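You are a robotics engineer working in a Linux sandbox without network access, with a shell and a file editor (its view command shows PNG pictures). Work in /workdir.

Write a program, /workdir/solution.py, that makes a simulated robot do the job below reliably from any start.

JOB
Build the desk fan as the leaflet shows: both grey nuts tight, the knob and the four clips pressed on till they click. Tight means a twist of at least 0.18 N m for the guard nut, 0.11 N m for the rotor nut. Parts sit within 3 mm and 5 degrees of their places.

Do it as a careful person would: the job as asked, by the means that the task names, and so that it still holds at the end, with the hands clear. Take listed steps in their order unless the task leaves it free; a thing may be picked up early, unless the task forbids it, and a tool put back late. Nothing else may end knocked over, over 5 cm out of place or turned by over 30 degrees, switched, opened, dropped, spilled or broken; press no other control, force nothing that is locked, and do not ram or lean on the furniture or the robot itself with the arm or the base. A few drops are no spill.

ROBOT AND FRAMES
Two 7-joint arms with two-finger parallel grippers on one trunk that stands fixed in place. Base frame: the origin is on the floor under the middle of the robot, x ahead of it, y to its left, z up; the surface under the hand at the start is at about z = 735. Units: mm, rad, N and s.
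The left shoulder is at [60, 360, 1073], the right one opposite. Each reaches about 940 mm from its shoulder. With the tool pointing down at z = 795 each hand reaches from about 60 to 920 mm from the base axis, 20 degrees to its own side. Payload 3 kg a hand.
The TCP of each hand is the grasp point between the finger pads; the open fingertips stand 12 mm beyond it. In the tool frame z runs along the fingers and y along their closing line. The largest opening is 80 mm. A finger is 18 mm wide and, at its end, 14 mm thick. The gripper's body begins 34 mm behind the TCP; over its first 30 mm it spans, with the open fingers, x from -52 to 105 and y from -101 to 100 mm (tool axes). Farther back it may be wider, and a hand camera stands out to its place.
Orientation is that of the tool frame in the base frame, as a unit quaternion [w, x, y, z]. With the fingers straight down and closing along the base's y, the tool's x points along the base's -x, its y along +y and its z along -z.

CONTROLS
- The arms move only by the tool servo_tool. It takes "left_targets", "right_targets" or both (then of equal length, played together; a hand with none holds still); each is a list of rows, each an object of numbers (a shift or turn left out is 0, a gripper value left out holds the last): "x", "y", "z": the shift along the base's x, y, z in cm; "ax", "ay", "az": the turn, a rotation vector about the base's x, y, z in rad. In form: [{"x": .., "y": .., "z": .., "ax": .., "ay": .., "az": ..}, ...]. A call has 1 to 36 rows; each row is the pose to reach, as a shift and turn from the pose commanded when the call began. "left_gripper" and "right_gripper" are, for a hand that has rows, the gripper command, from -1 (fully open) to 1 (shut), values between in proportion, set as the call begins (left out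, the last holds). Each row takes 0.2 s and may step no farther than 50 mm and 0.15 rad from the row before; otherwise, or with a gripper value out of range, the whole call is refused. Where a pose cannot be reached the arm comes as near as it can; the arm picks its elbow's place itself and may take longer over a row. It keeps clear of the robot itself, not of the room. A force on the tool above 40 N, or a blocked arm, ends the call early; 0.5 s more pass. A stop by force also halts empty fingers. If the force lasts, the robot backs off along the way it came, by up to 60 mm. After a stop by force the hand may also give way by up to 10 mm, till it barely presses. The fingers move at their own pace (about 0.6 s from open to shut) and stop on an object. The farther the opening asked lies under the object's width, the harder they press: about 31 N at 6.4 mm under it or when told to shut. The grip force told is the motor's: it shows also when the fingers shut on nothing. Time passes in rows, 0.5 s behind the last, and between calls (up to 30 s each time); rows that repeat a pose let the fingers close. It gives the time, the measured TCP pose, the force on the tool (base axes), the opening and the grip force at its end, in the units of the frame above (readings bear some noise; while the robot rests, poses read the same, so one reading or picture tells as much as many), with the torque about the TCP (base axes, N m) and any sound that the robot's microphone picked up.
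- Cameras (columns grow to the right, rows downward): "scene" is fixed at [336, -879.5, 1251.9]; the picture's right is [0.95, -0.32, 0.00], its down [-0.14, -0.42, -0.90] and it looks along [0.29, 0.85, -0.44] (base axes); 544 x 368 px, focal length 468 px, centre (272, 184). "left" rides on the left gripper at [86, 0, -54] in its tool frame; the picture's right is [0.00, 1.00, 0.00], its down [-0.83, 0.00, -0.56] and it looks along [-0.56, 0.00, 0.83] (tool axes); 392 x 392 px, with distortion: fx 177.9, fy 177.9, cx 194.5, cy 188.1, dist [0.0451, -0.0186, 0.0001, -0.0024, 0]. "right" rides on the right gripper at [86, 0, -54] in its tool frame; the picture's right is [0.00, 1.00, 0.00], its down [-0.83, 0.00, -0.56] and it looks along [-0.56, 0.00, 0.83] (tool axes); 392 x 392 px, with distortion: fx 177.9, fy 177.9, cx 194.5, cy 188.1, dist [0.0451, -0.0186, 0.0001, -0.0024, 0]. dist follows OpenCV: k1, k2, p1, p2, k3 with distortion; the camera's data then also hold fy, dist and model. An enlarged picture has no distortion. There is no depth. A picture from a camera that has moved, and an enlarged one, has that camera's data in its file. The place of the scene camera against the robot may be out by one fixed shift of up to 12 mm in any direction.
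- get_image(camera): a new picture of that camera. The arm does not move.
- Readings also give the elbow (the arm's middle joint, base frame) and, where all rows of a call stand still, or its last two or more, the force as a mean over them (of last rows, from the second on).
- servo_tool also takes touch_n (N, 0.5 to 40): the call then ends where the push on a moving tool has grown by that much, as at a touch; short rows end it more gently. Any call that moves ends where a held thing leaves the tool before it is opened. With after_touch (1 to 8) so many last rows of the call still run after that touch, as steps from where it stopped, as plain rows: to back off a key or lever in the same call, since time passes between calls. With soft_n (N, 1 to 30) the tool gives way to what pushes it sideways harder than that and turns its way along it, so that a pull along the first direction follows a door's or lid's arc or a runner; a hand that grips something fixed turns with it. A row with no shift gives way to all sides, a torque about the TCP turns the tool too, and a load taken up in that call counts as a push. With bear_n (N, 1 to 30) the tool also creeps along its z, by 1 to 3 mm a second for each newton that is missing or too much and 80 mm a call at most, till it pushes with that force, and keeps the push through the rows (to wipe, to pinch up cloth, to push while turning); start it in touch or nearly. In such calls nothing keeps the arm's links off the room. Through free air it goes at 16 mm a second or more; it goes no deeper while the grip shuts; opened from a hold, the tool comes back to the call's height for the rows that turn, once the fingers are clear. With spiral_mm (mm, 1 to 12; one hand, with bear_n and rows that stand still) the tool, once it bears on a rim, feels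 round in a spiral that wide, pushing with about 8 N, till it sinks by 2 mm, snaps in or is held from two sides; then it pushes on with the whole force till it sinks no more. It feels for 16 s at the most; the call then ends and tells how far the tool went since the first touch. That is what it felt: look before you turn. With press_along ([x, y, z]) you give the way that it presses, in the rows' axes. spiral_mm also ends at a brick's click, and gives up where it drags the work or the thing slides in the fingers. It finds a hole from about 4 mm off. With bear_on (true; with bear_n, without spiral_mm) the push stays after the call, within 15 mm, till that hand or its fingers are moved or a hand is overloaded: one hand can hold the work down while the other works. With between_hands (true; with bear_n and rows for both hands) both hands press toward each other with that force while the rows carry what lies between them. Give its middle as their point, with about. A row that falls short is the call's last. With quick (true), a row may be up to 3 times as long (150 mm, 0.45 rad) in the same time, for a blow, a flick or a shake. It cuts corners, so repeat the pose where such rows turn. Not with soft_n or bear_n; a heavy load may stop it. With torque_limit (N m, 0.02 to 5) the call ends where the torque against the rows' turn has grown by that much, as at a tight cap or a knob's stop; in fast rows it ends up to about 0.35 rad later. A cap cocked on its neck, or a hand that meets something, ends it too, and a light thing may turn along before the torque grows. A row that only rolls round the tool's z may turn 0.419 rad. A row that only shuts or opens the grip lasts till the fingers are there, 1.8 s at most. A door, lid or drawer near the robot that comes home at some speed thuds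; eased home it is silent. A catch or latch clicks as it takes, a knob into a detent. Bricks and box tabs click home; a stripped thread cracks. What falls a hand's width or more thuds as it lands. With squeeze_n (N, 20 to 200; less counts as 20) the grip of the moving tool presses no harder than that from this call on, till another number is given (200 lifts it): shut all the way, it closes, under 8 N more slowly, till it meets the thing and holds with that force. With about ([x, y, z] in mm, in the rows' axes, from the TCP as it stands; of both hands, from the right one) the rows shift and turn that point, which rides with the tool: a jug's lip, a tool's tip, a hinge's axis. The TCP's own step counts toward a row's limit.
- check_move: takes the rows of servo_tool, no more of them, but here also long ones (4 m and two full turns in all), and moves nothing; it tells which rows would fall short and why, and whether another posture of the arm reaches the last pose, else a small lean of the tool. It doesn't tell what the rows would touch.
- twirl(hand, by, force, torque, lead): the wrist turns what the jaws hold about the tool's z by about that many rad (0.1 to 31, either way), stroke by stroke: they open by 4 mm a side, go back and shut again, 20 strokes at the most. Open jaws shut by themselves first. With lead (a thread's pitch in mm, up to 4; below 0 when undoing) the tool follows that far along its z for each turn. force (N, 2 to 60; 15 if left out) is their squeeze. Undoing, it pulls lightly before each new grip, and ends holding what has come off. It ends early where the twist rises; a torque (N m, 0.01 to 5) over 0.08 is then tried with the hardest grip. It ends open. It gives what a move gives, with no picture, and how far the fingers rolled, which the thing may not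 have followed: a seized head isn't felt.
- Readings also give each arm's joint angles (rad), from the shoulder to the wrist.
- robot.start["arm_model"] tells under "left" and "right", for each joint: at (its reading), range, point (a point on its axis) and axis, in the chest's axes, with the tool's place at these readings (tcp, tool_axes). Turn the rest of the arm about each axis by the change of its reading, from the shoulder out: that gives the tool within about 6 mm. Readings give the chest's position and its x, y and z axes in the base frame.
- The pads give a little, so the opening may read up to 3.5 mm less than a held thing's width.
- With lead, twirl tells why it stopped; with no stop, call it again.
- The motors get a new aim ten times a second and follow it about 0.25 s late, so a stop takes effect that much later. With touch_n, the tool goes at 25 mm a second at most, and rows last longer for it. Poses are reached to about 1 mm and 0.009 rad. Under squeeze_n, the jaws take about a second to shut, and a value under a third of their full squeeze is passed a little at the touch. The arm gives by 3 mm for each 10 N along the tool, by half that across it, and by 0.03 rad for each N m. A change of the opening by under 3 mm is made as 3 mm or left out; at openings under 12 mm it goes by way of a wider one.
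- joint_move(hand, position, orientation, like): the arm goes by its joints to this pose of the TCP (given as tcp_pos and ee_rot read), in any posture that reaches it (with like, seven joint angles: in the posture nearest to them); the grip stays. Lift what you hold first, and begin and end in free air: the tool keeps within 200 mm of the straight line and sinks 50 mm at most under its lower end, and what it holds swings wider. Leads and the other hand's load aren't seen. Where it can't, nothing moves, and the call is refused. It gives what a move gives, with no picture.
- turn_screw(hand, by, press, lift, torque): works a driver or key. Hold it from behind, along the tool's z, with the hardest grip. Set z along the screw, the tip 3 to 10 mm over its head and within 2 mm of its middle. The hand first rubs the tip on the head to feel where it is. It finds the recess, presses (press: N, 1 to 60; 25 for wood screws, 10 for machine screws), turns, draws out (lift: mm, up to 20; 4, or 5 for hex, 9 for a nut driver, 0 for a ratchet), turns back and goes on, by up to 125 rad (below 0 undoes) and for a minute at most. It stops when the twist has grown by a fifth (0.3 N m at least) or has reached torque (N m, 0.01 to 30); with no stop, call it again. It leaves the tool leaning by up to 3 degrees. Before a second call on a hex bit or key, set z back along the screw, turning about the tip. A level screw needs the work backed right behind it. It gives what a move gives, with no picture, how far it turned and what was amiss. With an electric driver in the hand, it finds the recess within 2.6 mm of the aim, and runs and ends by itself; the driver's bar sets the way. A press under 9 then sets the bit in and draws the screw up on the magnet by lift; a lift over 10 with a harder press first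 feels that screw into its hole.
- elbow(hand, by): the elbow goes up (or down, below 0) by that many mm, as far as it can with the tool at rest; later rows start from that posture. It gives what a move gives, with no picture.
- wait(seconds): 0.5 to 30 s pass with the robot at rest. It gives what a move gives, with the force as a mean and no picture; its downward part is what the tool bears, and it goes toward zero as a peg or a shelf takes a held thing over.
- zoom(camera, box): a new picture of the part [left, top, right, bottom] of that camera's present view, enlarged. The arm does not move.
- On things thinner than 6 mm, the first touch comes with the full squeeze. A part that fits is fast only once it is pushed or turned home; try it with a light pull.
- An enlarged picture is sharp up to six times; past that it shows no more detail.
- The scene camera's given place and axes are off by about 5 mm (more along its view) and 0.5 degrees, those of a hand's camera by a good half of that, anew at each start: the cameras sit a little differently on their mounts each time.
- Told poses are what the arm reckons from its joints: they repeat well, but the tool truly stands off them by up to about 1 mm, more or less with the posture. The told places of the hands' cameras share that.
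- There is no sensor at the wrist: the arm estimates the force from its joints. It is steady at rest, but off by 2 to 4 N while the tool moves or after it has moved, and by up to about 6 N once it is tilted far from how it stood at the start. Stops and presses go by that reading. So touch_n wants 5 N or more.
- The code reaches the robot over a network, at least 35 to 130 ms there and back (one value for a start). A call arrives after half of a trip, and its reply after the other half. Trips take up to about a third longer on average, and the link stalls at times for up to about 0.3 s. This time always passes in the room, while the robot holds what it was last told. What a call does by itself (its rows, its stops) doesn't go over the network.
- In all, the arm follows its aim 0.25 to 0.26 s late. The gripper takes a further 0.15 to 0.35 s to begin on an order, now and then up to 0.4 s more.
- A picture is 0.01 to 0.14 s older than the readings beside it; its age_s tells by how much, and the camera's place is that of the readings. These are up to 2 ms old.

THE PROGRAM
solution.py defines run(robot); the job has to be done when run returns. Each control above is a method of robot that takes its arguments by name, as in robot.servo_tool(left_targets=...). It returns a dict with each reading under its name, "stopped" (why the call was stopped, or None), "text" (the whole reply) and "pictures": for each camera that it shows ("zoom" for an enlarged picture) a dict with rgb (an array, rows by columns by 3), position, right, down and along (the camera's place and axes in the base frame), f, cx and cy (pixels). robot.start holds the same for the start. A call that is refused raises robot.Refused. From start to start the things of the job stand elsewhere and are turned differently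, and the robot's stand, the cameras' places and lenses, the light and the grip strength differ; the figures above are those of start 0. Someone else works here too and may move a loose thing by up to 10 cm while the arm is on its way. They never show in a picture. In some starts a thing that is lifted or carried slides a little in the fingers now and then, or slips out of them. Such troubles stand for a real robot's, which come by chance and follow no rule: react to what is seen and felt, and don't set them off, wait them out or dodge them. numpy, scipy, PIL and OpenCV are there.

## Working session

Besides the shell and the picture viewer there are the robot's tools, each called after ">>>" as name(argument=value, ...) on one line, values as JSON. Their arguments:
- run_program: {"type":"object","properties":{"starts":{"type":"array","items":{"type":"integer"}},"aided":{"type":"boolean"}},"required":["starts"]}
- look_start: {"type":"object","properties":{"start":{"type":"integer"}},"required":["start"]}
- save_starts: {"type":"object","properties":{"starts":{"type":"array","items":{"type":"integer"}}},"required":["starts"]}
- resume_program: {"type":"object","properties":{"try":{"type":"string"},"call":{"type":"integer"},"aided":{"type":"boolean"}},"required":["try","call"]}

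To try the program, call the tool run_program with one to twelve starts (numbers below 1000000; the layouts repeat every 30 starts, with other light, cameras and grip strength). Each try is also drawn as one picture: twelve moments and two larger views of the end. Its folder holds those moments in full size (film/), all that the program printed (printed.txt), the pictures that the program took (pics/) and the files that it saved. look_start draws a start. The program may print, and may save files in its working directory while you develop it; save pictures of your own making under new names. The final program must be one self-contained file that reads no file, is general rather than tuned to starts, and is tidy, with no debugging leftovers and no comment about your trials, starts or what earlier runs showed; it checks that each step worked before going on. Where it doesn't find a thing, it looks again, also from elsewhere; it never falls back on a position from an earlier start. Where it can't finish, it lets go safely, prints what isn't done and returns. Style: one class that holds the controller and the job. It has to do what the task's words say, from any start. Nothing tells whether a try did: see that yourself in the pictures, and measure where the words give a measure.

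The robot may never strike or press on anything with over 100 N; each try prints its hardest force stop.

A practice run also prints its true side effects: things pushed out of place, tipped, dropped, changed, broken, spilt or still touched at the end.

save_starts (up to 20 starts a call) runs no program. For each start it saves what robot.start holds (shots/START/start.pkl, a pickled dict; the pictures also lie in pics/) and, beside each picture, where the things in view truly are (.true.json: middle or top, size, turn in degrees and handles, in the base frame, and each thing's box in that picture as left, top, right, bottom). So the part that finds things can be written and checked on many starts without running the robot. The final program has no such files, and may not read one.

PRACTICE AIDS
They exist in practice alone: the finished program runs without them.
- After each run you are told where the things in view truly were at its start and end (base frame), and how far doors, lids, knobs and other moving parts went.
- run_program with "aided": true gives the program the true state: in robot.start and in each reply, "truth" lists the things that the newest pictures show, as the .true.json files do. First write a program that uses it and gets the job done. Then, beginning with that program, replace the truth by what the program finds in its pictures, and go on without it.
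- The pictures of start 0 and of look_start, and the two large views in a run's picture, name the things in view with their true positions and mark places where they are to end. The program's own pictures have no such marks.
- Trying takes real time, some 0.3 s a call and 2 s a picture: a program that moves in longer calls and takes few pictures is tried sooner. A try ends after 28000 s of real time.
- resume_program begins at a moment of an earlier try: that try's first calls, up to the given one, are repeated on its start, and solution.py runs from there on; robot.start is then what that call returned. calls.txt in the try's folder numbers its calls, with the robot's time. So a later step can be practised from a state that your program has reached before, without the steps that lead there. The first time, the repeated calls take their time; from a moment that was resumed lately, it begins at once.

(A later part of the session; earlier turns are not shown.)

```bash
cd /workdir && sed -n 1,440p src/job.py
```

```text
TIGHT = {"guard nut": 0.18, "rotor nut": 0.11}
BEARING = {"guard nut": (8, 12, 16), "rotor nut": (3, 6, 9)}
TRUNK = np.array([0.0, 0.0, 2000.0, 150.0])
# The table as a disc, lowered so that the hand may come nearer to it than to the things on it.
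FLOOR = np.array([0.0, 0.0, TABLE - 10, 5000.0])
WORK_SPOT, HANDY_SPOT = np.array([420.0, 0.0]), np.array([620.0, 200.0])
SURVEYS = ([(400, 200), (580, 200), (760, 200)], [(360, 60), (520, 330), (660, 40), (780, 330)])
SEEK = [(0, 0), (1, 0), (-1, 0), (0, 1), (0, -1), (2, 0), (-2, 0), (1, 1), (-1, -1), (1, -1), (-1, 1), (3, 0), (-3, 0)]
# The least gap for the hand's body: in general, and where there is no choice.
WIDE_BERTH, CLOSE_BERTH = 12.0, 2.0
TRIES = 8


class Trouble(Exception):
    """A step went wrong, and may be tried again."""


class FanBuilder:
    def __init__(self, robot):
        self.robot = robot
        self.now = dict(robot.start)
        self.offered, self.snaps, self.strokes = False, 0, 0
        self.hands = [self.new_hand("left", 1), self.new_hand("right", -1)]
        self.stand = None
        self.loose, self.fitted, self.impostors = [], [], []
        self.room = np.full(CELLS.shape[:2], 1000.0)
        self.leaflet = np.full(CELLS.shape[:2], 1000.0)
        self.setbacks = 0
        self.random = np.random.default_rng(0)

    def new_hand(self, name, side):
        hand = SimpleNamespace(name=name, side=side, lens=self.robot.start["pictures"][name], holds=None, parked=True,
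                               mount=pose(MOUNT_AT, MOUNT_AXES), shoulder=np.array([60.0, side * 360.0, 1073.0]))
        hand.told_mount = within(self.tool(hand), hand.lens["position"])
        return hand

    # Readings and motion

    def call(self, control, **arguments):
        try:
            reply = getattr(self.robot, control)(**arguments)
        except self.robot.Refused as refusal:
            raise Trouble(f"{control} was refused: {refusal}") from refusal
        self.now.update(reply)
        self.snaps += "heard: " in reply["text"] and "snap" in reply["text"]
        return reply

    def reading(self, hand, name):
        return np.array(self.now[f"{hand.name}_{name}"], float)

    def tool(self, hand):
        axes = Rotation.from_quat(np.roll(self.reading(hand, "ee_rot"), -1)).as_matrix()
        return pose(self.reading(hand, "tcp_pos"), axes)

    def here(self, hand):
        return stance_of(hand, self.tool(hand), self.reading(hand, "joint angles")[6])

    def servo(self, hand, steps, opening=None, **options):
        """Play steps (shift, turn) from where the hand is.  Tells whether a touch ended them."""
        rows = [dict(zip(("x", "y", "z", "ax", "ay", "az"), map(float, (*shift / 10, *twist)))) for shift, twist in steps]
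        options[f"{hand.name}_targets"] = rows
        if opening is not None:
            options[f"{hand.name}_gripper"] = float(np.clip(1 - opening / 40, -1, 1))
        reply = self.call("servo_tool", **options)
        stop = reply["stopped"] or ""
        if "left the tool" in stop:
            name, hand.holds = hand.holds.name if hand.holds else "part", None
            raise Trouble(f"the {name} slipped out of the fingers")
        if "out of reach" in reply["text"] or stop and "as much as was asked" not in stop:
            raise Trouble(stop or "a pose was out of reach")
        return bool(stop)

    def move(self, hand, *goals, pace=40.0, rest=1, **options):
        """Take a hand through these stances in straight lines.  Tells whether a touch stopped it."""
        stances = route(self.here(hand), goals, pace)
        stances += stances[-1:] * rest
        while stances:
            start, yaw = self.tool(hand), self.here(hand)[5]
            count = 1 + len(list(itertools.takewhile(lambda stance: abs(stance[5] - yaw) < 2.8, stances[1:36])))
            tools, stances = [stance_pose(stance) for stance in stances[:count]], stances[count:]
            if self.servo(hand, [(tool.at - start.at, turn_of(tool.axes @ start.axes.T)) for tool in tools], **options):
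                return True
        return False

    def stay(self, hand, rows, **options):
        self.servo(hand, [(np.zeros(3), np.zeros(3))] * rows, **options)

    def lift(self, hand, by, **options):
        self.move(hand, raised(self.here(hand), by), **options)

    def roll(self, hand, by, wait=0, sink=0.0, pace=0.4, **options):
        """Turn the upright hand about its axis, after a wait for the fingers."""
        count = max(1, math.ceil(abs(by) / pace))
        shares = [0.0] * wait + [(k + 1) / count for k in range(count)]
        self.servo(hand, [(-sink * share * UP, by * share * UP) for share in shares], **options)

    # Keeping clear of things

    def fan_discs(self):
        return [discs_of(thing(name, self.seat(name, peg))) for name, peg in self.fitted]

    def gaps(self, hand, stances, opening, ignore=None):
        """For each stance: how clear the fingers, the rest of the arm and what it holds are."""
        things = [item for item in [self.stand, *self.loose] if item and item is not ignore]
        discs = np.vstack([TRUNK, *map(discs_of, things), *self.fan_discs(), FLOOR])
        fingers = least_gap(carried(stances, finger_balls(opening)), discs[:-1], self.leaflet)
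        body = np.minimum(least_gap(carried(stances, HAND_BALLS), discs, self.leaflet),
                          least_gap(arm_state(hand, stances).balls, discs[1:], self.leaflet))
        if not hand.holds:
            return fingers, body, np.full(len(stances), np.inf)
        bulk = np.array(BULK[hand.holds.name], float)
        bottoms = np.column_stack([place(hand.holds, bulk[:, :3] * [1, 1, 0]), bulk[:, 3]])
        return fingers, body, least_gap(carried(stances, bottoms), discs[:-1], self.leaflet, flat=True)

    def costs(self, hand, stances, opening, ignore=None, berth=WIDE_BERTH):
        """How awkward each stance is; infinite where the hand can't stand."""
        stances = np.array(stances)
        arm, balls = arm_state(hand, stances), carried(stances, HAND_BALLS)
        fingers, body, _ = self.gaps(hand, stances, opening, ignore)
        off_mat = np.maximum(0, 35 - self.room[cell_of(balls)]) * (balls[..., 2] - balls[..., 3] < TABLE + 20)
        cost = (0.4 * np.maximum(0, 9 - fingers) ** 2 + 0.12 * np.maximum(0, 24 - body) ** 2 + 2 * off_mat.max(1)
                + 0.15 * np.maximum(0, np.abs(arm.stretch - 465) - 165) + 2 * np.maximum(0, arm.stretch - 695)
                + 2 * np.maximum(0, np.abs(arm.roll) - 1) ** 2
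                + 80 * np.maximum(0, 0.25 - arm.pitch) + 40 * np.linalg.norm(stances[:, 3:5], axis=1)
                + 0.05 * np.maximum(0, -hand.side * stances[:, 1]))
        possible = ((arm.stretch > SHORTEST_STRETCH) & (arm.stretch < LONGEST_STRETCH) & (arm.pitch > LEAST_WRIST_PITCH)
                    & (np.abs(arm.roll) < LAST_JOINT_SWING) & (fingers > 0) & (body > berth))
        return np.where(possible, cost + 4 * self.setbacks * self.random.random(len(cost)), np.inf)

    def way(self, hand, goal, opening):
        """The corners of the lowest clear way to a stance."""
        start, width = self.here(hand), max(opening or 0, float(self.reading(hand, "width")))
        for floor in np.arange(min(start[2], goal[2]), TABLE + 340, 15):
            first, last = raised(start, max(0, floor - start[2])), raised(goal, max(0, floor - goal[2]))
            if np.min(self.gaps(hand, np.array([first, *route(first, [last], 15)]), width)) > 14:
                return first, last, goal
        return raised(start, TABLE + 325 - start[2]), raised(goal, TABLE + 325 - goal[2]), goal

    def raise_elbow(self, hand):
        """Bring the elbow back over the arm if it has swung out while the hand is upright and high."""
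        stance, elbow = self.here(hand), self.reading(hand, "elbow") - hand.shoulder
        swung = abs(np.cross(square_to(stance[:3] - hand.shoulder, UP), elbow)[2]) > 130
        if swung and stance[2] > TABLE + 150 and np.linalg.norm(stance[3:5]) < 0.05:
            with contextlib.suppress(Trouble):
                self.call("elbow", hand=hand.name, by=200)

    def travel(self, hand, goal, opening=None, rest=1):
        """Go to a stance, with the other hand out of the way."""
        for other in self.hands:
            if other is not hand and not other.parked:
                self.park(other)
        hand.parked = False
        self.raise_elbow(hand)
        self.move(hand, *self.way(hand, goal, opening), opening=opening, rest=rest)

    def park(self, hand):
        for other in self.hands:
            other.parked = True
        self.travel(hand, upright([380, hand.side * 590, TABLE + 305], 0.0), rest=0)
        hand.parked = True

    def first_possible(self, hand, stances, opening):
        possible = np.flatnonzero(np.isfinite(self.costs(hand, stances, opening)))
        if not len(possible):
            raise Trouble("no room for the hand")
        return stances[possible[0]]

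    # Pictures

    def zoom(self, hand, box):
        picture = self.call("zoom", camera=hand.name, box=[round(float(v), 1) for v in box])["pictures"]["zoom"]
        told = np.array([picture["right"], picture["down"], picture["along"]], float).T
        axes = Rotation.from_matrix(told @ MOUNT_AXES.T).as_matrix()
        tool = pose(np.array(picture["position"]) - axes @ hand.told_mount, axes)
        view = make_view(picture, chain(tool, hand.mount))
        view.tool = tool
        return view

    def pixel(self, hand, point):
        """Where a point shows in the hand's whole picture, and the pixels to a millimetre there."""
        lens, local = hand.lens, within(chain(self.tool(hand), hand.mount), point)
        depth = max(local[2], 1.0)
        flat = local[:2] / depth
        spread = min(flat @ flat, 2.5)
        bend = 1 + spread * (lens["dist"][0] + spread * lens["dist"][1])
        return np.array([lens["cx"], lens["cy"]]) + lens["f"] * flat * bend, lens["f"] * math.sqrt(1 + spread) / depth

    def look(self, hand, point, radius):
        """An enlarged view of the ball of this radius round a point."""
        size = hand.lens["rgb"].shape[0]
        pixel, scale = self.pixel(hand, point)
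        half = np.clip(radius * scale, 16, size / 2 - 1)
        pixel = np.clip(pixel, half, size - half)
        return self.zoom(hand, [*(pixel - half), *(pixel + half)])

    def look_at(self, hand, name, frame):
        """Views of those marks of a thing that the camera can see."""
        marks = [(place(frame, point), radius) for point, radius in sights_of(name)]
        size = hand.lens["rgb"].shape[0]
        seen = [mark for mark in marks[1:] if np.all(np.abs(self.pixel(hand, mark[0])[0] / size - [0.5, 0.4]) < [0.5, 0.4])]
        return [self.look(hand, point, radius) for point, radius in marks[:1] + seen]

    def finger_views(self, hand, opening):
        self.stay(hand, 5, opening=opening)
        width, views = float(self.reading(hand, "width")), []
        for side in (1, -1):
            view = self.look(hand, place(self.tool(hand), [2, side * (width / 2 + 7), -1]), 22)
            view.at, view.axes, view.edge = MOUNT_AT, MOUNT_AXES, finger_edge(side, width)
            views.append(view)
        return views

    def calibrate(self, hand):
        """Find how the hand's camera sits on its mount, from where it sees the fingers."""
        views = self.finger_views(hand, 40) + self.finger_views(hand, 80)
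        shifts = lattice((8, 8, 14), 1.0) @ MOUNT_AXES.T
        guess = search_pose(views[2:], lambda view, _: view.edge[:56:2], pose([0, 0, 0]), shifts, 0.8)
        seen = fit_pose(views, lambda view, _: view.edge, guess, [3, 3, 3, .004, .004, .004], (1.5, 1, .7, .5, .5))
        hand.mount = chain(inverse(seen), pose(MOUNT_AT, MOUNT_AXES))
        return seen.support > 0.8

    # Finding things

    def survey_views(self, stations):
        views = []
        for hand in self.hands:
            own = []
            for x, y in stations:
                self.travel(hand, upright([x, hand.side * y, TABLE + 325], 0.0), opening=80)
                own += [self.zoom(hand, [left, 0, left + 215, 215]) for left in (0, 177)]
            mat = mat_hue(own)
            for view in own:
                view.tints = tints(view, mat)
            views += own
        return views

    def missing(self, name):
        fitted = sum(1 for done, _ in self.fitted if done == name)
        return (4 if name == "clip" else 1) - fitted

    def survey(self):
        """Map the table: the fan, the loose parts, the free mat and the leaflet."""
        views = []
        for stations in SURVEYS:
            views += self.survey_views(stations)
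            levels = functools.lru_cache(None)(functools.partial(overhead, views))
            self.leaflet = leaflet_distances(views)
            self.spot_stand(levels)
            complete = self.spot_parts(levels)
            self.map_room(mat_cells(levels(6)))
            if complete and self.stand:
                return

    def scores_for(self, levels, name):
        """How well a thing fits each cell, and its yaw there; less where it was looked for in vain."""
        scores, yaws = match(levels, name)
        if name == "stand":
            scores[scores < 0.65 * scores.max()] = 0
        for impostor in self.impostors:
            scores[cell_distances(impostor.at) < (25 if name == "stand" else 10)] *= 0.5 if impostor.name == name else 1.0
        return scores, yaws

    def spot_stand(self, levels):
        name = "stand" if self.missing("bowl") else "fan"
        scores, yaws = self.scores_for(levels, name)
        cell = best_cell(scores)
        if scores[cell] < 0.25:
            return
        at, yaw = np.array([*CELLS[cell], TABLE]), yaws[cell]
        if self.stand:
            change = wrapped((yaw - yaw_of(self.stand)) * 2 * math.pi / SYMMETRY[name]) * SYMMETRY[name] / (2 * math.pi)
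            if np.linalg.norm(at - self.stand.at) < 6 and abs(change) < 0.1:
                return
            yaw = yaw_of(self.stand) + change
        self.stand = thing("stand", pose(at, spin(yaw)))

    def spot_parts(self, levels):
        """Find the parts that are still to be fitted, the large ones first.  Tells whether all were found."""
        self.loose, complete = [], True
        taken = np.zeros(CELLS.shape[:2], bool)
        for name in ("bowl", "dome", "rotor", "guard nut", "knob", "spacer", "rotor nut", "clip"):
            if not self.missing(name):
                continue
            scores, yaws = self.scores_for(levels, name)
            for _ in range(self.missing(name)):
                cell = best_cell(np.where(taken, 0, scores))
                complete &= scores[cell] > (0.45 if radius_of(name) > 50 else 0.65)
                if scores[cell] > (0.15 if radius_of(name) > 50 else 0.3):
                    self.loose.append(thing(name, pose([*CELLS[cell], TABLE], spin(yaws[cell]))))
                    for x, y, _, radius in discs_of(self.loose[-1]):
                        taken |= cell_distances(np.array([x, y])) < radius + 5
        return complete

    def map_room(self, mat):
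        """Note for each cell how far it is from the edge of the mat and from all that isn't of the fan."""
        for item in filter(None, [self.stand, *self.loose]):
            mat = mat | (cell_distances(item.at) < radius_of(item.name) + 12)
        self.room = CELL * cv2.distanceTransform(mat.astype(np.uint8), cv2.DIST_L2, 5)

    def free_spots(self, hand, others=()):
        """Handy places on the mat for the held part, with room to work round it, as choices (cost, pose)."""
        name, topples = hand.holds.name, hand.holds.topples
        space = 120 if topples else 10 if name in GUARDS else 50
        cost = cell_distances(HANDY_SPOT * [1, hand.side]) + 4 * np.maximum(0, radius_of(name) + space - self.room)
        cost += 20 * np.maximum(0, radius_of(name) + min(space, 30) - self.room)
        for item in filter(None, [self.stand, *self.loose, *others]):
            apart, distances = radius_of(name) + radius_of(item.name), cell_distances(item.at)
            cost += 20 * np.maximum(0, apart + 10 - distances) + 3 * np.maximum(0, apart + space + 10 - distances)
            if item.name == "stand":
                cost += 10 * np.maximum(0, elbow_room(name) - distances)
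        frames, costs = [], []
        for _ in range(8):
            cell = best_cell(-cost)
            frames += [pose([*CELLS[cell], TABLE], spin(yaw)) for yaw in YAWS]
            costs += [0.1 * cost[cell]] * len(YAWS)
            cost[cell_distances(CELLS[cell]) < 60] = np.inf
        if topples == 1:
            grip = grips_of(name, (TIPPING_LEAN,), 1)[0]
            costs += np.min([self.costs(other, [stance_of(other, chain(frame, grip)) for frame in frames], opening_for(name))
                             for other in self.hands], axis=0, initial=200)
        return list(zip(costs, frames))

    def work_spot(self):
        """A place for the stand that both hands reach well, with as few parts near it as may be."""
        away = cell_distances(WORK_SPOT)
        cost = away + 4 * np.maximum(0, away - 80) + 20 * np.maximum(0, radius_of("stand") + 8 - self.room)
        for item in self.loose:
            short = elbow_room(item.name) - cell_distances(item.at)
            cost += 1000 * (short > 0) if item.name in GUARDS else 300 * (short > 0) + 3 * np.clip(short + 60, 0, 60)
        return np.array([*CELLS[best_cell(-cost)], TABLE])

    def seat(self, name, peg=0):
        """The pose of a part when it is fitted."""
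        offset = {"knob": PIN * [1, 1, 0], "clip": PEGS[peg]}.get(name, np.zeros(3))
        return chain(self.stand, pose(offset + PARTS[name].seat * UP))

    def measure(self, views, item, search=9.0, kind=ANY):
        """The pose of a thing that is on the mat about where and how it is thought to be."""
        guess, turns = item, item.name in ("stand", *GUARDS) or item.topples == 1
        if search:
            yaws = YAWS[:16] - math.pi / 2 if item.topples == 1 else np.linspace(-.12, .12, 7) if turns else (0.0,)
            guess = search_pose(views, outline_of(item.name, item.topples, kind), item, lattice((search, search, 0), 1.0), 1.0, yaws)
        reaches = (3, 2, 1.2, .8, .6) if item.name in GUARDS else (2, 1.2, .8, .5, .5)
        seen = fit_pose(views, outline_of(item.name, item.topples), guess, [3, 3, 0.7 if turns else 1.5, 0, 0, .05 * turns], reaches)
        seen.at[2], seen.topples = TABLE, item.topples
        return seen

    def measure_small(self, views, item):
        """The same for a small part, which may be upright, on its side or upside down."""
        name, body = item.name, ROUND[item.name]
        seen = self.measure(views, thing(name, item), 14)
        if seen.support < 0.9:
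            fits = [self.measure(views, thing(name, item, topples), 14, kind) for topples in range(3) for kind in (ANY, ON_MAT)]
            seen = max(fits, key=lambda fit: fit.support - 0.1 * (fit.topples == 1))
        topples = 1 if seen.topples == 1 else 2 * (not body.through and bore_shows(views[0], name, seen, body.top))
        return seen if topples == seen.topples else self.measure(views, thing(name, seen, topples), search=0)

    def measure_fan(self, hand, yaw):
        """Take the stand's place anew, from straight above its shaft."""
        self.travel(hand, overlooking(self.stand.at, yaw, 300), rest=2)
        crowns = [name for name, _ in self.fitted if name in CROWNS]
        if not crowns and not hand.holds:
            seen = self.measure(self.look_at(hand, "stand", self.stand), self.stand)
            self.accept(self.stand, seen)
        views = [self.look(hand, self.stand.at + z * UP, radius) for z, radius in ((180, 20), (135, 45))]
        outline = crown_outline(crowns[-1]) if crowns else head_outline
        seen = search_pose(views, outline, self.stand, lattice((12, 12, 0), 0.8), 0.8)
        seen = fit_pose(views, outline, seen, [2, 2, 0, 0, 0, 0 if crowns else .02], (1.5, 1, .7, .5))
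        if self.missing("rotor nut") and seen.support > 0.35:
            seen = fit_pose(views[:1], shaft_outline, seen, [1, 1, 0, 0, 0, 0], (1.5, 1, .7, .5, .5))
        if seen.support < 0.6:
            raise Trouble("the stand isn't where it was")
        self.stand = thing("stand", seen)

    def measure_pegs(self, hand):
        """Take the stand's yaw anew, from the tabs of the bowl on it."""
        self.measure_fan(hand, 0.0)
        self.travel(hand, overlooking(self.stand.at, 0.0, 385, short=45), rest=2)
        bowl = self.seat("bowl")
        wide = self.look(hand, bowl.at + 34 * UP, 125)
        bowl = search_pose([wide], tab_outline, bowl, lattice((1, 1, 0), 1.0), 1.5, np.arange(-1.2, .37, .02))
        views = [wide] + [self.look(hand, place(bowl, peg + 36 * UP), 24) for peg in PEGS]
        seen = fit_pose(views, rim_outline, bowl, [1, 1, 1, 0, 0, .05], (3, 2, 1.2, .8, .6))
        if seen.support < 0.4:
            raise Trouble("the bowl's pegs can't be made out")
        self.stand.axes = seen.axes

    def measure_post(self, hand, name, peg, yaw):
        """The seat of the held part, from a fresh look at the post that it goes on."""
        seat = self.seat(name, peg)
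        if name == "clip":
            self.travel(hand, overlooking(seat.at, yaw, 140), rest=2)
            views = [self.look(hand, seat.at, 18)]
            seen = search_pose(views, peg_in_eyelet_outline, seat, lattice((8, 8, 0), 0.5), 0.5)
            seen = fit_pose(views, peg_in_eyelet_outline, seen, [2, 2, 0, 0, 0, 0], (1, .7, .5))
            if seen.support < 0.5:
                raise Trouble("the peg isn't where it was")
            seen = search_pose(views, peg_outline, seen, lattice((1.25, 1.25, 0), 0.25), 0.3)
            return fit_pose(views, peg_outline, seen, [.5, .5, 0, 0, 0, 0], (.5, .4, .4))
        if name == "knob":
            self.travel(hand, self.carrying(hand, pose(seat.at + 38 * UP, spin(yaw) @ self.held_axes(hand))), rest=2)
            views = [self.look(hand, place(self.stand, PIN), 16)]
            seen = search_pose(views, pin_outline, self.stand, lattice((3, 3, 0), 0.5), 0.6)
            seen = fit_pose(views, pin_outline, seen, [2, 2, 0, 0, 0, 0], (1.2, .8, .5, .5))
            if seen.support < 0.45:
                raise Trouble("the pin isn't where it was")
            return pose(seat.at + seen.at - self.stand.at, seat.axes)
        if name != "dome":
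            self.measure_fan(hand, yaw)
        return self.seat(name, peg)

    # Taking, carrying and putting down

    def held_axes(self, hand):
        """The axes of the held part when it is upright and the tool has no yaw."""
        return spin(-stance_of(hand, inverse(hand.holds))[5])

    def carrying(self, hand, frame):
        """The stance that puts the held part at this pose."""
        return stance_of(hand, chain(frame, inverse(hand.holds)))

    def viewpoints(self, item, stance):
        """Stances from which to measure a thing before it is gripped, the best first."""
        yaw, afar = stance[5], [overlooking(item.at, 0.0, 300, short) for short in (0, 90, 180)]
        if item.name == "stand" or item.name in GUARDS:
            return [overlooking(item.at, yaw, height) for height in ((300,) if item.name == "stand" else (250, 330))] + afar
        return [overlooking(item.at, yaw, height, 25) for height in (130, 190)] + [raised(stance, by) for by in (100, 60)] + afar

    def plan_grip(self, item, leans, cants=(0.0,), berth=WIDE_BERTH, goal=None):
        """The cost, hand and grip that suit best to take a thing, and to leave it at a goal."""
        grips, opening, plans = grips_of(item.name, leans, item.topples, cants), opening_for(item.name), []
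        for hand in self.hands:
            stances = [stance_of(hand, chain(item, grip)) for grip in grips]
            views = self.costs(hand, [self.viewpoints(item, stance)[0] for stance in stances], opening)
            costs = self.costs(hand, stances, opening, item, berth) + np.minimum(0.3 * views, 15) + 3 * hand.parked
            if goal:
                leaving = self.costs(hand, [stance_of(hand, chain(goal, grip)) for grip in grips], opening, item, CLOSE_BERTH)
                costs += 0.3 * np.repeat(leaving.reshape(len(leans), -1).min(1), len(grips) // len(leans))
            plans.append((costs.min(), hand, grips[np.argmin(costs)]))
        return min(plans, key=lambda plan: plan[0])
```

```bash
cd /workdir && sed -n 441,900p src/job.py
```

```text
    def accept(self, item, seen):
        """Take over what was measured of a thing.  Tells whether it lies as it was thought to."""
        if seen.support < (0.3 if item.name == "stand" else 0.55):
            self.impostors.append(item)
            raise Trouble(f"the {item.name} isn't where it was")
        as_thought = seen.topples == item.topples and abs(wrapped(yaw_of(seen) - yaw_of(item))) < 0.3
        item.ends_known &= seen.topples == item.topples or ROUND[item.name].through
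        item.at, item.axes, item.topples = seen.at, seen.axes, seen.topples
        return as_thought

    def find(self, hand, item, grip):
        """Measure a loose thing from above and from close by, and end over it.  Tells whether the grip still suits it."""
        name, opening = item.name, opening_for(item.name)
        stance = stance_of(hand, chain(item, grip))
        self.travel(hand, self.first_possible(hand, self.viewpoints(item, stance), opening), opening, rest=2)
        views = self.look_at(hand, name, item)
        if not self.accept(item, (self.measure_small if name in SMALL else self.measure)(views, item)):
            return False
        over = 40 if name in ("stand", "bowl") else discs_of(item)[0, 2] - TABLE + 38 - grip.at[2]
        self.travel(hand, raised(stance_of(hand, chain(item, grip)), over), rest=2)
        close = self.look_at(hand, name, item)
        self.accept(copy.copy(item), self.measure(close, item, search=0))
        self.accept(item, self.measure(views + close, item, search=0))
        if item.topples == 1 and not item.ends_known and grip.axes[0, 0] < 0:
            item.ends_known = True
            if bore_shows(close[0], name, chain(item, toppled_pose(name, 1)), ROUND[name].top):
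                item.axes = spin(math.pi) @ item.axes
                return False
        return self.gaps(hand, stance_of(hand, chain(item, grip))[None], opening, item)[0][0] > -1

    def grip(self, hand, item, grip):
        """Pick a thing up.  Leaves it, and tells so, if it turns out to lie otherwise than planned for."""
        name = item.name
        if not self.find(hand, item, grip):
            return False
        stance, canted = stance_of(hand, chain(item, grip)), abs(grip.axes[2, 1]) > 0.05
        if canted:
            self.stay(hand, 3, opening=opening_for(name, canted))
        if self.move(hand, stance, pace=5, rest=2, touch_n=12) and self.tool(hand).at[2] > stance[2] + 2:
            raise Trouble(f"the fingers met something beside the {name}")
        held = chain(inverse(self.tool(hand)), item)
        self.stay(hand, 6, opening=0)
        if not -3 < self.reading(hand, "width") - PARTS[name].width < 3 or self.reading(hand, "width") < 1:
            raise Trouble(f"the fingers didn't close on the {name}")
        if name != "bowl":  # the pads square the thing up and centre it
            askew = np.clip(math.atan(held.axes[1, 2] / held.axes[2, 2]), -0.15, 0.15)
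            held = chain(pose([0, 0, 0], turn([askew, 0, 0])), held)
            held.at[1] = 0.0
        hand.holds, hand.first_sight = thing(name, held, item.topples), None
        if name == "stand":
            self.stand = None
        else:
            self.loose = [other for other in self.loose if other is not item]
        if name in ROUND and name != "dome" and not item.topples and not canted:
            hand.first_sight = self.see_held(hand)
        self.lift(hand, 25, pace=15)
        self.check_hold(hand)
        return True

    def see_held(self, hand):
        """Where the hand's camera sees the held part, in the tool's frame, and how surely."""
        name = hand.holds.name
        views = self.look_at(hand, name, chain(self.tool(hand), hand.holds))
        guess = chain(views[0].tool, hand.holds)
        if name == "dome":
            guess = search_pose(views, dome_outline, guess, np.zeros((1, 3)), 1.0, np.linspace(-.2, .2, 27))
        if name in GUARDS:
            seen = fit_pose(views, outline_of(name), guess, [2, 2, 2, .03, .03, .05], (3, 2, 1.2, .8, .6))
        else:
            seen = fit_pose(views, outline_of(name), guess, [1.5, 1.5, .05, .05, .05, 0], (2, 1.2, .8, .5, .5))
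        held = thing(name, chain(inverse(views[0].tool), seen))
        held.support = seen.support
        return held

    def check_hold(self, hand):
        """Make sure that the held part is still where it is thought to be."""
        name = hand.holds.name
        if name not in GUARDS and not hand.first_sight:
            return
        seen = self.see_held(hand)
        if seen.support < 0.45:
            raise Trouble(f"the {name} sits badly in the fingers")
        if name in GUARDS:
            hand.holds = seen
            return
        change = chain(inverse(hand.first_sight), seen)
        if np.linalg.norm(change.at) > 2.8 or tilt_of(change) > 0.11:
            raise Trouble(f"the {name} has slid in the fingers")

    def plan_release(self, hand, choices, berth=WIDE_BERTH):
        """Of these choices (cost, pose) for the held part: the pose that the hand can best give it."""
        stances = np.array([self.carrying(hand, frame) for _, frame in choices])
        costs = self.costs(hand, stances, opening_for(hand.holds.name), berth=berth)
        costs += np.abs(stances[:, 5] - self.here(hand)[5]) + [cost for cost, _ in choices]
        if not np.isfinite(costs.min()):
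            raise Trouble(f"no room to put the {hand.holds.name} down")
        return choices[np.argmin(costs)][1]

    def release(self, hand):
        name, hand.holds = hand.holds.name, None
        self.stay(hand, 4, opening=opening_for(name))
        self.lift(hand, 50)

    def set_down(self, hand, choices):
        """Put the held thing on the mat."""
        name, topples = hand.holds.name, hand.holds.topples
        frame = self.plan_release(hand, choices)
        stance = self.carrying(hand, frame)
        self.travel(hand, raised(stance, 18))
        self.move(hand, raised(stance, -2), pace=3, touch_n=7)
        if name == "stand":
            self.stand = thing(name, frame)
        else:
            self.loose.append(thing(name, frame, topples))
        self.release(hand)

    def shift_aside(self, item, others=()):
        """Take a part in whatever way it can be gripped, and put it down at a handy place."""
        cost, hand, grip = self.plan_grip(item, ANY_LEAN)
        if cost > 80:
            cost, hand, grip = self.plan_grip(item, ANY_LEAN, (0.0, *CANTS.get(item.name, ())), CLOSE_BERTH)
        if not np.isfinite(cost):
            raise Trouble(f"no way to grip the {item.name}")
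        if self.grip(hand, item, grip):
            self.set_down(hand, self.free_spots(hand, others))

    def tip_up(self, item):
        """Give a toppled part a quarter turn toward upright: take it leaning one way, and put it down leaning the other."""
        name = item.name
        cost, hand, grip = self.plan_grip(item, (TIPPING_LEAN,))
        if not np.isfinite(cost):
            self.shift_aside(item)
        elif self.grip(hand, item, grip):
            lean = -1.0 if item.topples == 2 and radius_of(name) > 10 else -0.8
            height = middle_height(name, item.topples * math.pi / 2 - TIPPING_LEAN + lean)
            hand.holds = thing(name, inverse(tipping_grip(height, 0.0, lean)), item.topples - 1)
            self.set_down(hand, self.free_spots(hand))

    def drag_rotor(self, item):
        """Draw the rotor toward the robot, with the fingertips on its hub."""
        plans = []
        for hand, way in itertools.product(self.hands, np.linspace(-1.2, 1.2, 13)):
            out = math.atan2(*(item.at - hand.shoulder)[1::-1])
            axes = spin(out + math.pi) @ turn([0, 0.8, 0]) @ DOWN
            start = stance_of(hand, pose(item.at + 37 * UP - 11 * heading(out), axes))
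            pull = -np.clip(np.linalg.norm((item.at - hand.shoulder)[:2]) - 720, 30, 90) * heading(out + way)
            path = item.at + np.linspace(0, 1, 8)[:, None] * pull
            room = min(np.linalg.norm(path - other.at, axis=1).min() - radius_of(other.name)
                       for other in [self.stand, *self.loose] if other is not item) - radius_of("rotor")
            stances = [start, start + [*pull, 0, 0, 0]]
            plans.append((self.costs(hand, stances, 0, item).max() + 20 * abs(way) + 3 * max(0, 15 - room), hand, stances, pull))
        cost, hand, (start, end), pull = min(plans, key=lambda plan: plan[0])
        if not np.isfinite(cost):
            raise Trouble("the rotor is out of reach")
        self.travel(hand, raised(start, 45), opening=0, rest=3)
        seen = self.measure(self.look_at(hand, "rotor", item), item)
        shift = np.array([*(seen.at - item.at), 0, 0, 0])
        if seen.support < 0.45 or not self.move(hand, raised(start + shift, -5), pace=4, touch_n=6):
            raise Trouble("the rotor isn't where it was")
        self.move(hand, self.here(hand) + end - start, pace=6, bear_n=6, press_along=[0, 0, -1])
        self.lift(hand, 40)
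        self.survey()

    def take(self, name, goal):
        """Pick up a part so that it can go to its goal; right it or fetch it nearer first if it lies badly for that."""
        for _ in range(9):
            items = [item for item in self.loose if item.name == name]
            if not items:
                raise Trouble(f"the {name} isn't to be seen")
            plans = [(*self.plan_grip(item, PARTS[name].leans, goal=goal), item) for item in items]
            cost, hand, grip, item = min(plans, key=lambda plan: (plan[3].topples > 0, plan[0]))
            if item.topples:
                self.tip_up(item)
            elif np.isfinite(cost):
                if self.grip(hand, item, grip):
                    return hand
            elif name == "rotor":
                self.drag_rotor(item)
            else:
                self.shift_aside(item)
        raise Trouble(f"no way to grip the {name}")

    # The steps of the leaflet

    def site_stand(self):
        """Carry the stand to free mat near the robot, where both hands have room round it."""
        if not self.stand:
            raise Trouble("the stand isn't to be seen")
        stand, site = self.stand, thing("stand", pose(self.work_spot()))
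        for item in list(self.loose):
            if np.linalg.norm(item.at - site.at) < elbow_room(item.name) - CELL:
                self.shift_aside(item, [site])
        cost, hand, grip = self.plan_grip(stand, (0,))
        if np.linalg.norm(site.at - stand.at) > 30 and np.isfinite(cost):
            choices = self.stand_choices(site.at)
            self.grip(hand, stand, grip)
            self.set_down(hand, choices)
        self.measure_fan(hand, self.here(hand)[5] if abs(self.here(hand)[5]) < 1.6 else 0.0)

    def stand_choices(self, spot):
        """The stand's poses at a spot, with costs for crowding the parts and for leaving the hands no room at the knob."""
        feet = np.array([discs_of(thing("stand", pose(spot, spin(yaw))))[:len(FOOT)] for yaw in YAWS])
        feet[..., 2] = TABLE
        costs = 50 * np.maximum(0, 12 - least_gap(feet, np.vstack([TRUNK, *map(discs_of, self.loose)]), self.leaflet, flat=True))
        grip = grip_pose("knob", math.pi, PARTS["knob"].leans[0])
        for hand in self.hands:
            stances = [stance_of(hand, chain(pose(spot + spin(yaw) @ (PIN - 10 * UP), spin(yaw)), grip)) for yaw in YAWS]
            costs += np.minimum(self.costs(hand, stances, opening_for("knob"), self.stand), 200)
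        return [(2 * cost, pose(spot, spin(yaw))) for cost, yaw in zip(costs, YAWS)]

    def lower_onto(self, hand, frame):
        """Lower the held part to its rest; tells whether it went onto its post."""
        def stance(z):
            return self.carrying(hand, pose([*frame.at[:2], TABLE + z], frame.axes))

        name, part = hand.holds.name, PARTS[hand.holds.name]
        self.move(hand, stance(part.entry + 3), pace=5, touch_n=8)
        self.move(hand, stance(part.entry + 2.5), pace=5)
        self.move(hand, stance(part.rest - (0.7 if name == "bowl" else 3)), pace=1.5 if part.entry - part.rest < 20 else 2.5,
                  rest=2, touch_n=7)
        held = self.see_held(hand) if name == "bowl" else hand.holds
        return getattr(held, "support", 1) > 0.45 and chain(self.tool(hand), held).at[2] < TABLE + part.entry - part.fit

    def bring_near(self, hand):
        """Carry the held part toward the fan low over the mat, where it can't fall far, and only then raise it."""
        start = self.here(hand)
        away = (chain(self.tool(hand), hand.holds).at - self.stand.at) * [1, 1, 0]
        share = max(0.0, 1 - (190 + radius_of(hand.holds.name)) / np.linalg.norm(away))
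        first, last, _ = self.way(hand, start - [*(share * away), 0, 0, 0], None)
        self.move(hand, first, last, raised(last, max(0.0, TABLE + 200 - last[2])), pace=30, rest=0)

    def offer(self, hand, seat, yaw, offsets):
        """Lower the held part onto its post, feeling round for it at these offsets.  Tells where it went on, if it did."""
        name = hand.holds.name
        part, hover = PARTS[name], {"knob": 50, "dome": 208}.get(name, 199)
        self.travel(hand, self.carrying(hand, pose([*seat.at[:2], TABLE + hover], seat.axes)), rest=2)
        self.check_hold(hand)
        if name in GUARDS:
            self.move(hand, self.carrying(hand, pose([*seat.at[:2], TABLE + part.entry + 14], seat.axes)), pace=5, rest=2, touch_n=8)
            self.check_hold(hand)
        for offset in offsets:
            aim = seat.at + spin(yaw) @ [*offset, 0] * (0.8 if name == "bowl" else 1)
            if self.lower_onto(hand, pose(aim, seat.axes)):
                return aim
            self.lift(hand, 10 if name in GUARDS else 6, pace=4)
            self.check_hold(hand)
        self.lift(hand, TABLE + hover - chain(self.tool(hand), hand.holds).at[2], pace=15)
        return None

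    def put_on(self, name, peg):
        """Take a part and leave it on its post.  Tells the hand that did so, and the part's seat."""
        part = PARTS[name]
        rest = chain(self.seat(name, peg), pose((part.rest - part.seat) * UP))
        hand = self.take(name, rest)
        choices = [(0.0, chain(rest, pose([0, 0, 0], spin(yaw)))) for yaw in (YAWS[::8] if name in GUARDS else YAWS)]
        frame = self.plan_release(hand, choices, CLOSE_BERTH)
        yaw = self.carrying(hand, frame)[5]
        if name != "knob":
            self.bring_near(hand)
        for offsets in (SEEK[:3], SEEK):
            seat = self.measure_post(hand, name, peg, yaw)
            aim = self.offer(hand, pose(seat.at, self.stand.axes @ rest.axes.T @ frame.axes), yaw, offsets)
            if aim is not None:
                self.offered = True
                self.release(hand)
                return hand, pose(aim, seat.axes)
        raise Trouble(f"the {name} doesn't go on")

    def height_on_fan(self, hand, name, seat):
        """How far over its seat the hand's camera sees a part, or None if it isn't there."""
        part, outline = PARTS[name], outline_of(name)
        views = self.look_at(hand, name, pose(seat.at + (part.rest - part.seat) * UP, seat.axes))
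        seen = search_pose(views, outline, pose(seat.at + 4 * UP, seat.axes), lattice((0, 0, 8), 0.5), 0.8)
        tilt = .02 * (name in GUARDS)
        seen = fit_pose(views, outline, seen, [.5, .5, 3, tilt, tilt, tilt], (2, 1.2, .8, .5))
        return seen.at[2] - seat.at[2] if seen.support > 0.5 else None

    def inspect(self, name, seat):
        """Look for a part on the fan, from above and then from aside.  Moves the seat to it and tells its height."""
        part, outline, opening = PARTS[name], outline_of(name), opening_for(name)
        rest = pose(seat.at + (part.rest - part.seat) * UP, seat.axes)
        hand, stance = self.hand_at(name, rest, part.leans[:1])
        heights = (210, 260) if name in GUARDS else (130, 190, 250)
        self.travel(hand, self.first_possible(hand, [overlooking(seat.at, stance[5], z) for z in heights], opening), opening, rest=2)
        views = self.look_at(hand, name, seat)
        seen = search_pose(views, outline, seat, lattice((9, 9, 0), 0.8), 0.8)
        seen = fit_pose(views, outline, seen, [2, 2, 4, 0, 0, .05 * (name in GUARDS)], (2, 1.2, .8, .5))
        if seen.support < 0.5:
            return None
        shift = (seen.at - seat.at) * [1, 1, 0]
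        self.travel(hand, raised(stance + [*shift, 0, 0, 0], 50), rest=2)
        height = self.height_on_fan(hand, name, pose(seat.at + shift, seen.axes))
        if height is not None:
            seat.at = seat.at + shift
        return height

    def hand_at(self, name, frame, leans):
        """The hand and stance that suit best for working on a part at this pose."""
        grips, plans = grips_of(name, leans), []
        for hand in self.hands:
            stances = np.array([stance_of(hand, chain(frame, grip)) for grip in grips])
            costs = self.costs(hand, stances, opening_for(name), berth=CLOSE_BERTH)
            costs += np.abs(stances[:, 5] - self.here(hand)[5]) + 8 * hand.parked
            plans.append((costs.min(), hand, stances[np.argmin(costs)]))
        cost, hand, stance = min(plans, key=lambda plan: plan[0])
        if not np.isfinite(cost):
            raise Trouble(f"no room to work on the {name}")
        return hand, stance

    def press(self, name, seat):
        """Press a part home with the shut fingertips, till it clicks."""
        lean, top = PARTS[name].leans[0], seat.at + top_of(name) * UP
        hand, stance = self.hand_at(name, seat, (lean,))
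        stance[:3] = top + (12 * math.cos(lean) + 7 * math.sin(lean)) * UP + 12 * lean * heading(stance[5])
        self.travel(hand, raised(stance, 24), opening=0, rest=4)
        self.move(hand, raised(stance, -6), pace=3, touch_n=7)
        for force in (20, 26, 30, 30):
            if not self.snaps:
                self.stay(hand, 6, bear_n=force, press_along=[0, 0, -1])
        self.lift(hand, 40)
        if not self.snaps:
            raise Trouble(f"the {name} didn't click")
        return hand

    def regrip_nut(self, hand, name, axis, room):
        """Open, turn the wrist back to leave this much room for turning, and centre on the nut."""
        stance = upright([*axis[:2], TABLE + (150.3 if name == "guard nut" else 188.5)], self.here(hand)[5])
        roll = hand.side * arm_state(hand, stance[None]).roll[0]
        self.roll(hand, max(0.0, room - LAST_JOINT_SWING - roll), wait=3, opening=PARTS[name].width + 15)
        stance[5] = self.here(hand)[5]
        for _ in range(3):
            self.move(hand, stance, pace=8, rest=2, touch_n=12)
            if abs(self.tool(hand).at[2] - stance[2]) < 0.7:
                break

    def reach_nut(self, name, seat):
        hand, stance = self.hand_at(name, pose(seat.at + 7 * UP), (0,))
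        self.travel(hand, upright(seat.at + 70 * UP, stance[5]), opening=PARTS[name].width + 15)
        return hand

    def run_down(self, name, seat):
        """Run a nut down its thread: most of the way in long strokes, and the rest with a feel for the seat."""
        hand = self.reach_nut(name, seat)
        while self.strokes < 7:
            self.regrip_nut(hand, name, seat.at, 4.8)
            self.strokes += 1
            self.roll(hand, -4.7, wait=6, sink=0.9, opening=0)
        self.regrip_nut(hand, name, seat.at, 3.0)
        reply = self.call("twirl", hand=hand.name, by=12, force=20, torque=0.08, lead=0.2)
        if "twist" not in (reply["stopped"] or ""):
            raise Trouble(f"the {name} doesn't come to its seat")
        return hand

    def twists(self, hand, count, by, **options):
        """The wrist's twist reading after each of so many small clockwise turns."""
        readings = []
        for _ in range(count):
            self.roll(hand, -by, pace=0.03, **options)
            readings.append(self.reading(hand, "moment")[2])
        return readings

    def tighten(self, name, seat):
        """Twist a nut tight, bearing on it so that the stand doesn't turn along.  Tells its height over its seat."""
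        hand = self.run_down(name, seat)
        for force in BEARING[name]:
            self.regrip_nut(hand, name, seat.at, 3.0)
            idle = np.mean(self.twists(hand, 8, 0.03))
            self.stay(hand, 5, opening=0)
            twist = np.mean(self.twists(hand, 5, 0.12, bear_n=force)[1:]) - idle
            self.stay(hand, 4, opening=PARTS[name].width + 15)
            self.lift(hand, 45)
            height = self.inspect(name, seat)
            self.stand.at[:2] = seat.at[:2]
            if height is None or twist > TIGHT[name] + 0.06:
                return height
            hand = self.reach_nut(name, seat)
        raise Trouble(f"the {name} doesn't get tight")

    def fit(self, name, peg=0):
        """Put a part on the fan, unless it is there already, and make it fast."""
        seat, height = self.seat(name, peg), None
        if self.setbacks and (self.offered or not any(item.name == name for item in self.loose)):
            height = self.inspect(name, seat)
        if height is None:
            self.snaps = self.strokes = 0
            hand = min(self.hands, key=lambda hand: hand.parked)
            if name in ("spacer", "dome"):  # the stand may have turned while the nut was twisted
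                self.measure_pegs(hand)
            elif self.setbacks and self.missing("bowl"):
                self.measure_fan(hand, 0.0)
            hand, seat = self.put_on(name, peg)
            height = self.height_on_fan(hand, name, seat)
        if height is None:
            raise Trouble(f"the {name} isn't on the fan")
        if name in TIGHT:
            height = self.tighten(name, seat)
        elif name in ("knob", "clip"):
            height = self.height_on_fan(self.press(name, seat), name, seat)
        if height is None or height > 2:
            raise Trouble(f"the {name} isn't down on its seat")
        self.fitted.append((name, peg))
        self.offered, self.snaps, self.strokes = False, 0, 0

    def prepare(self):
        for hand in self.hands:
            calibrated = self.calibrate(hand)
            self.park(hand)
            if not calibrated:
                self.calibrate(hand)
        self.survey()

    def let_go(self):
        """Leave both hands empty and clear of everything."""
        for hand in self.hands:
            if hand.holds:
                self.lift(hand, 30, pace=10)
                self.set_down(hand, self.free_spots(hand))
            elif not hand.parked:
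                self.stay(hand, 4, opening=min(80.0, self.reading(hand, "width") + 16))
                self.lift(hand, np.clip(TABLE + 240 - self.tool(hand).at[2], 0, 40), pace=15)

    def attempt(self, step, *arguments):
        """Do a step; after a setback look at the table anew and try again."""
        for self.setbacks in range(TRIES):
            try:
                if self.setbacks:
                    self.let_go()
                    self.survey()
                step(*arguments)
                return True
            except Trouble as trouble:
                print(f"Setback at {self.now['t']:.0f} s: {trouble}.")
        return False

    def build(self):
        steps = [("looking round", self.prepare), ("placing the stand", self.site_stand)]
        steps += [(name, self.fit, name) for name in ("knob", "bowl", "guard nut", "spacer", "rotor", "rotor nut", "dome")]
        steps += [(f"clip {peg + 1}", self.fit, "clip", peg) for peg in range(4)]
        while steps and self.attempt(*steps[0][1:]):
            steps.pop(0)
        try:
            self.let_go()
            for hand in self.hands:
                self.park(hand)
        except Trouble as trouble:
            print(f"While clearing the hands: {trouble}.")
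        print("Not done: " + ", ".join(step[0] for step in steps) + "." if steps else "The fan is built.")


def run(robot):
    FanBuilder(robot).build()
```

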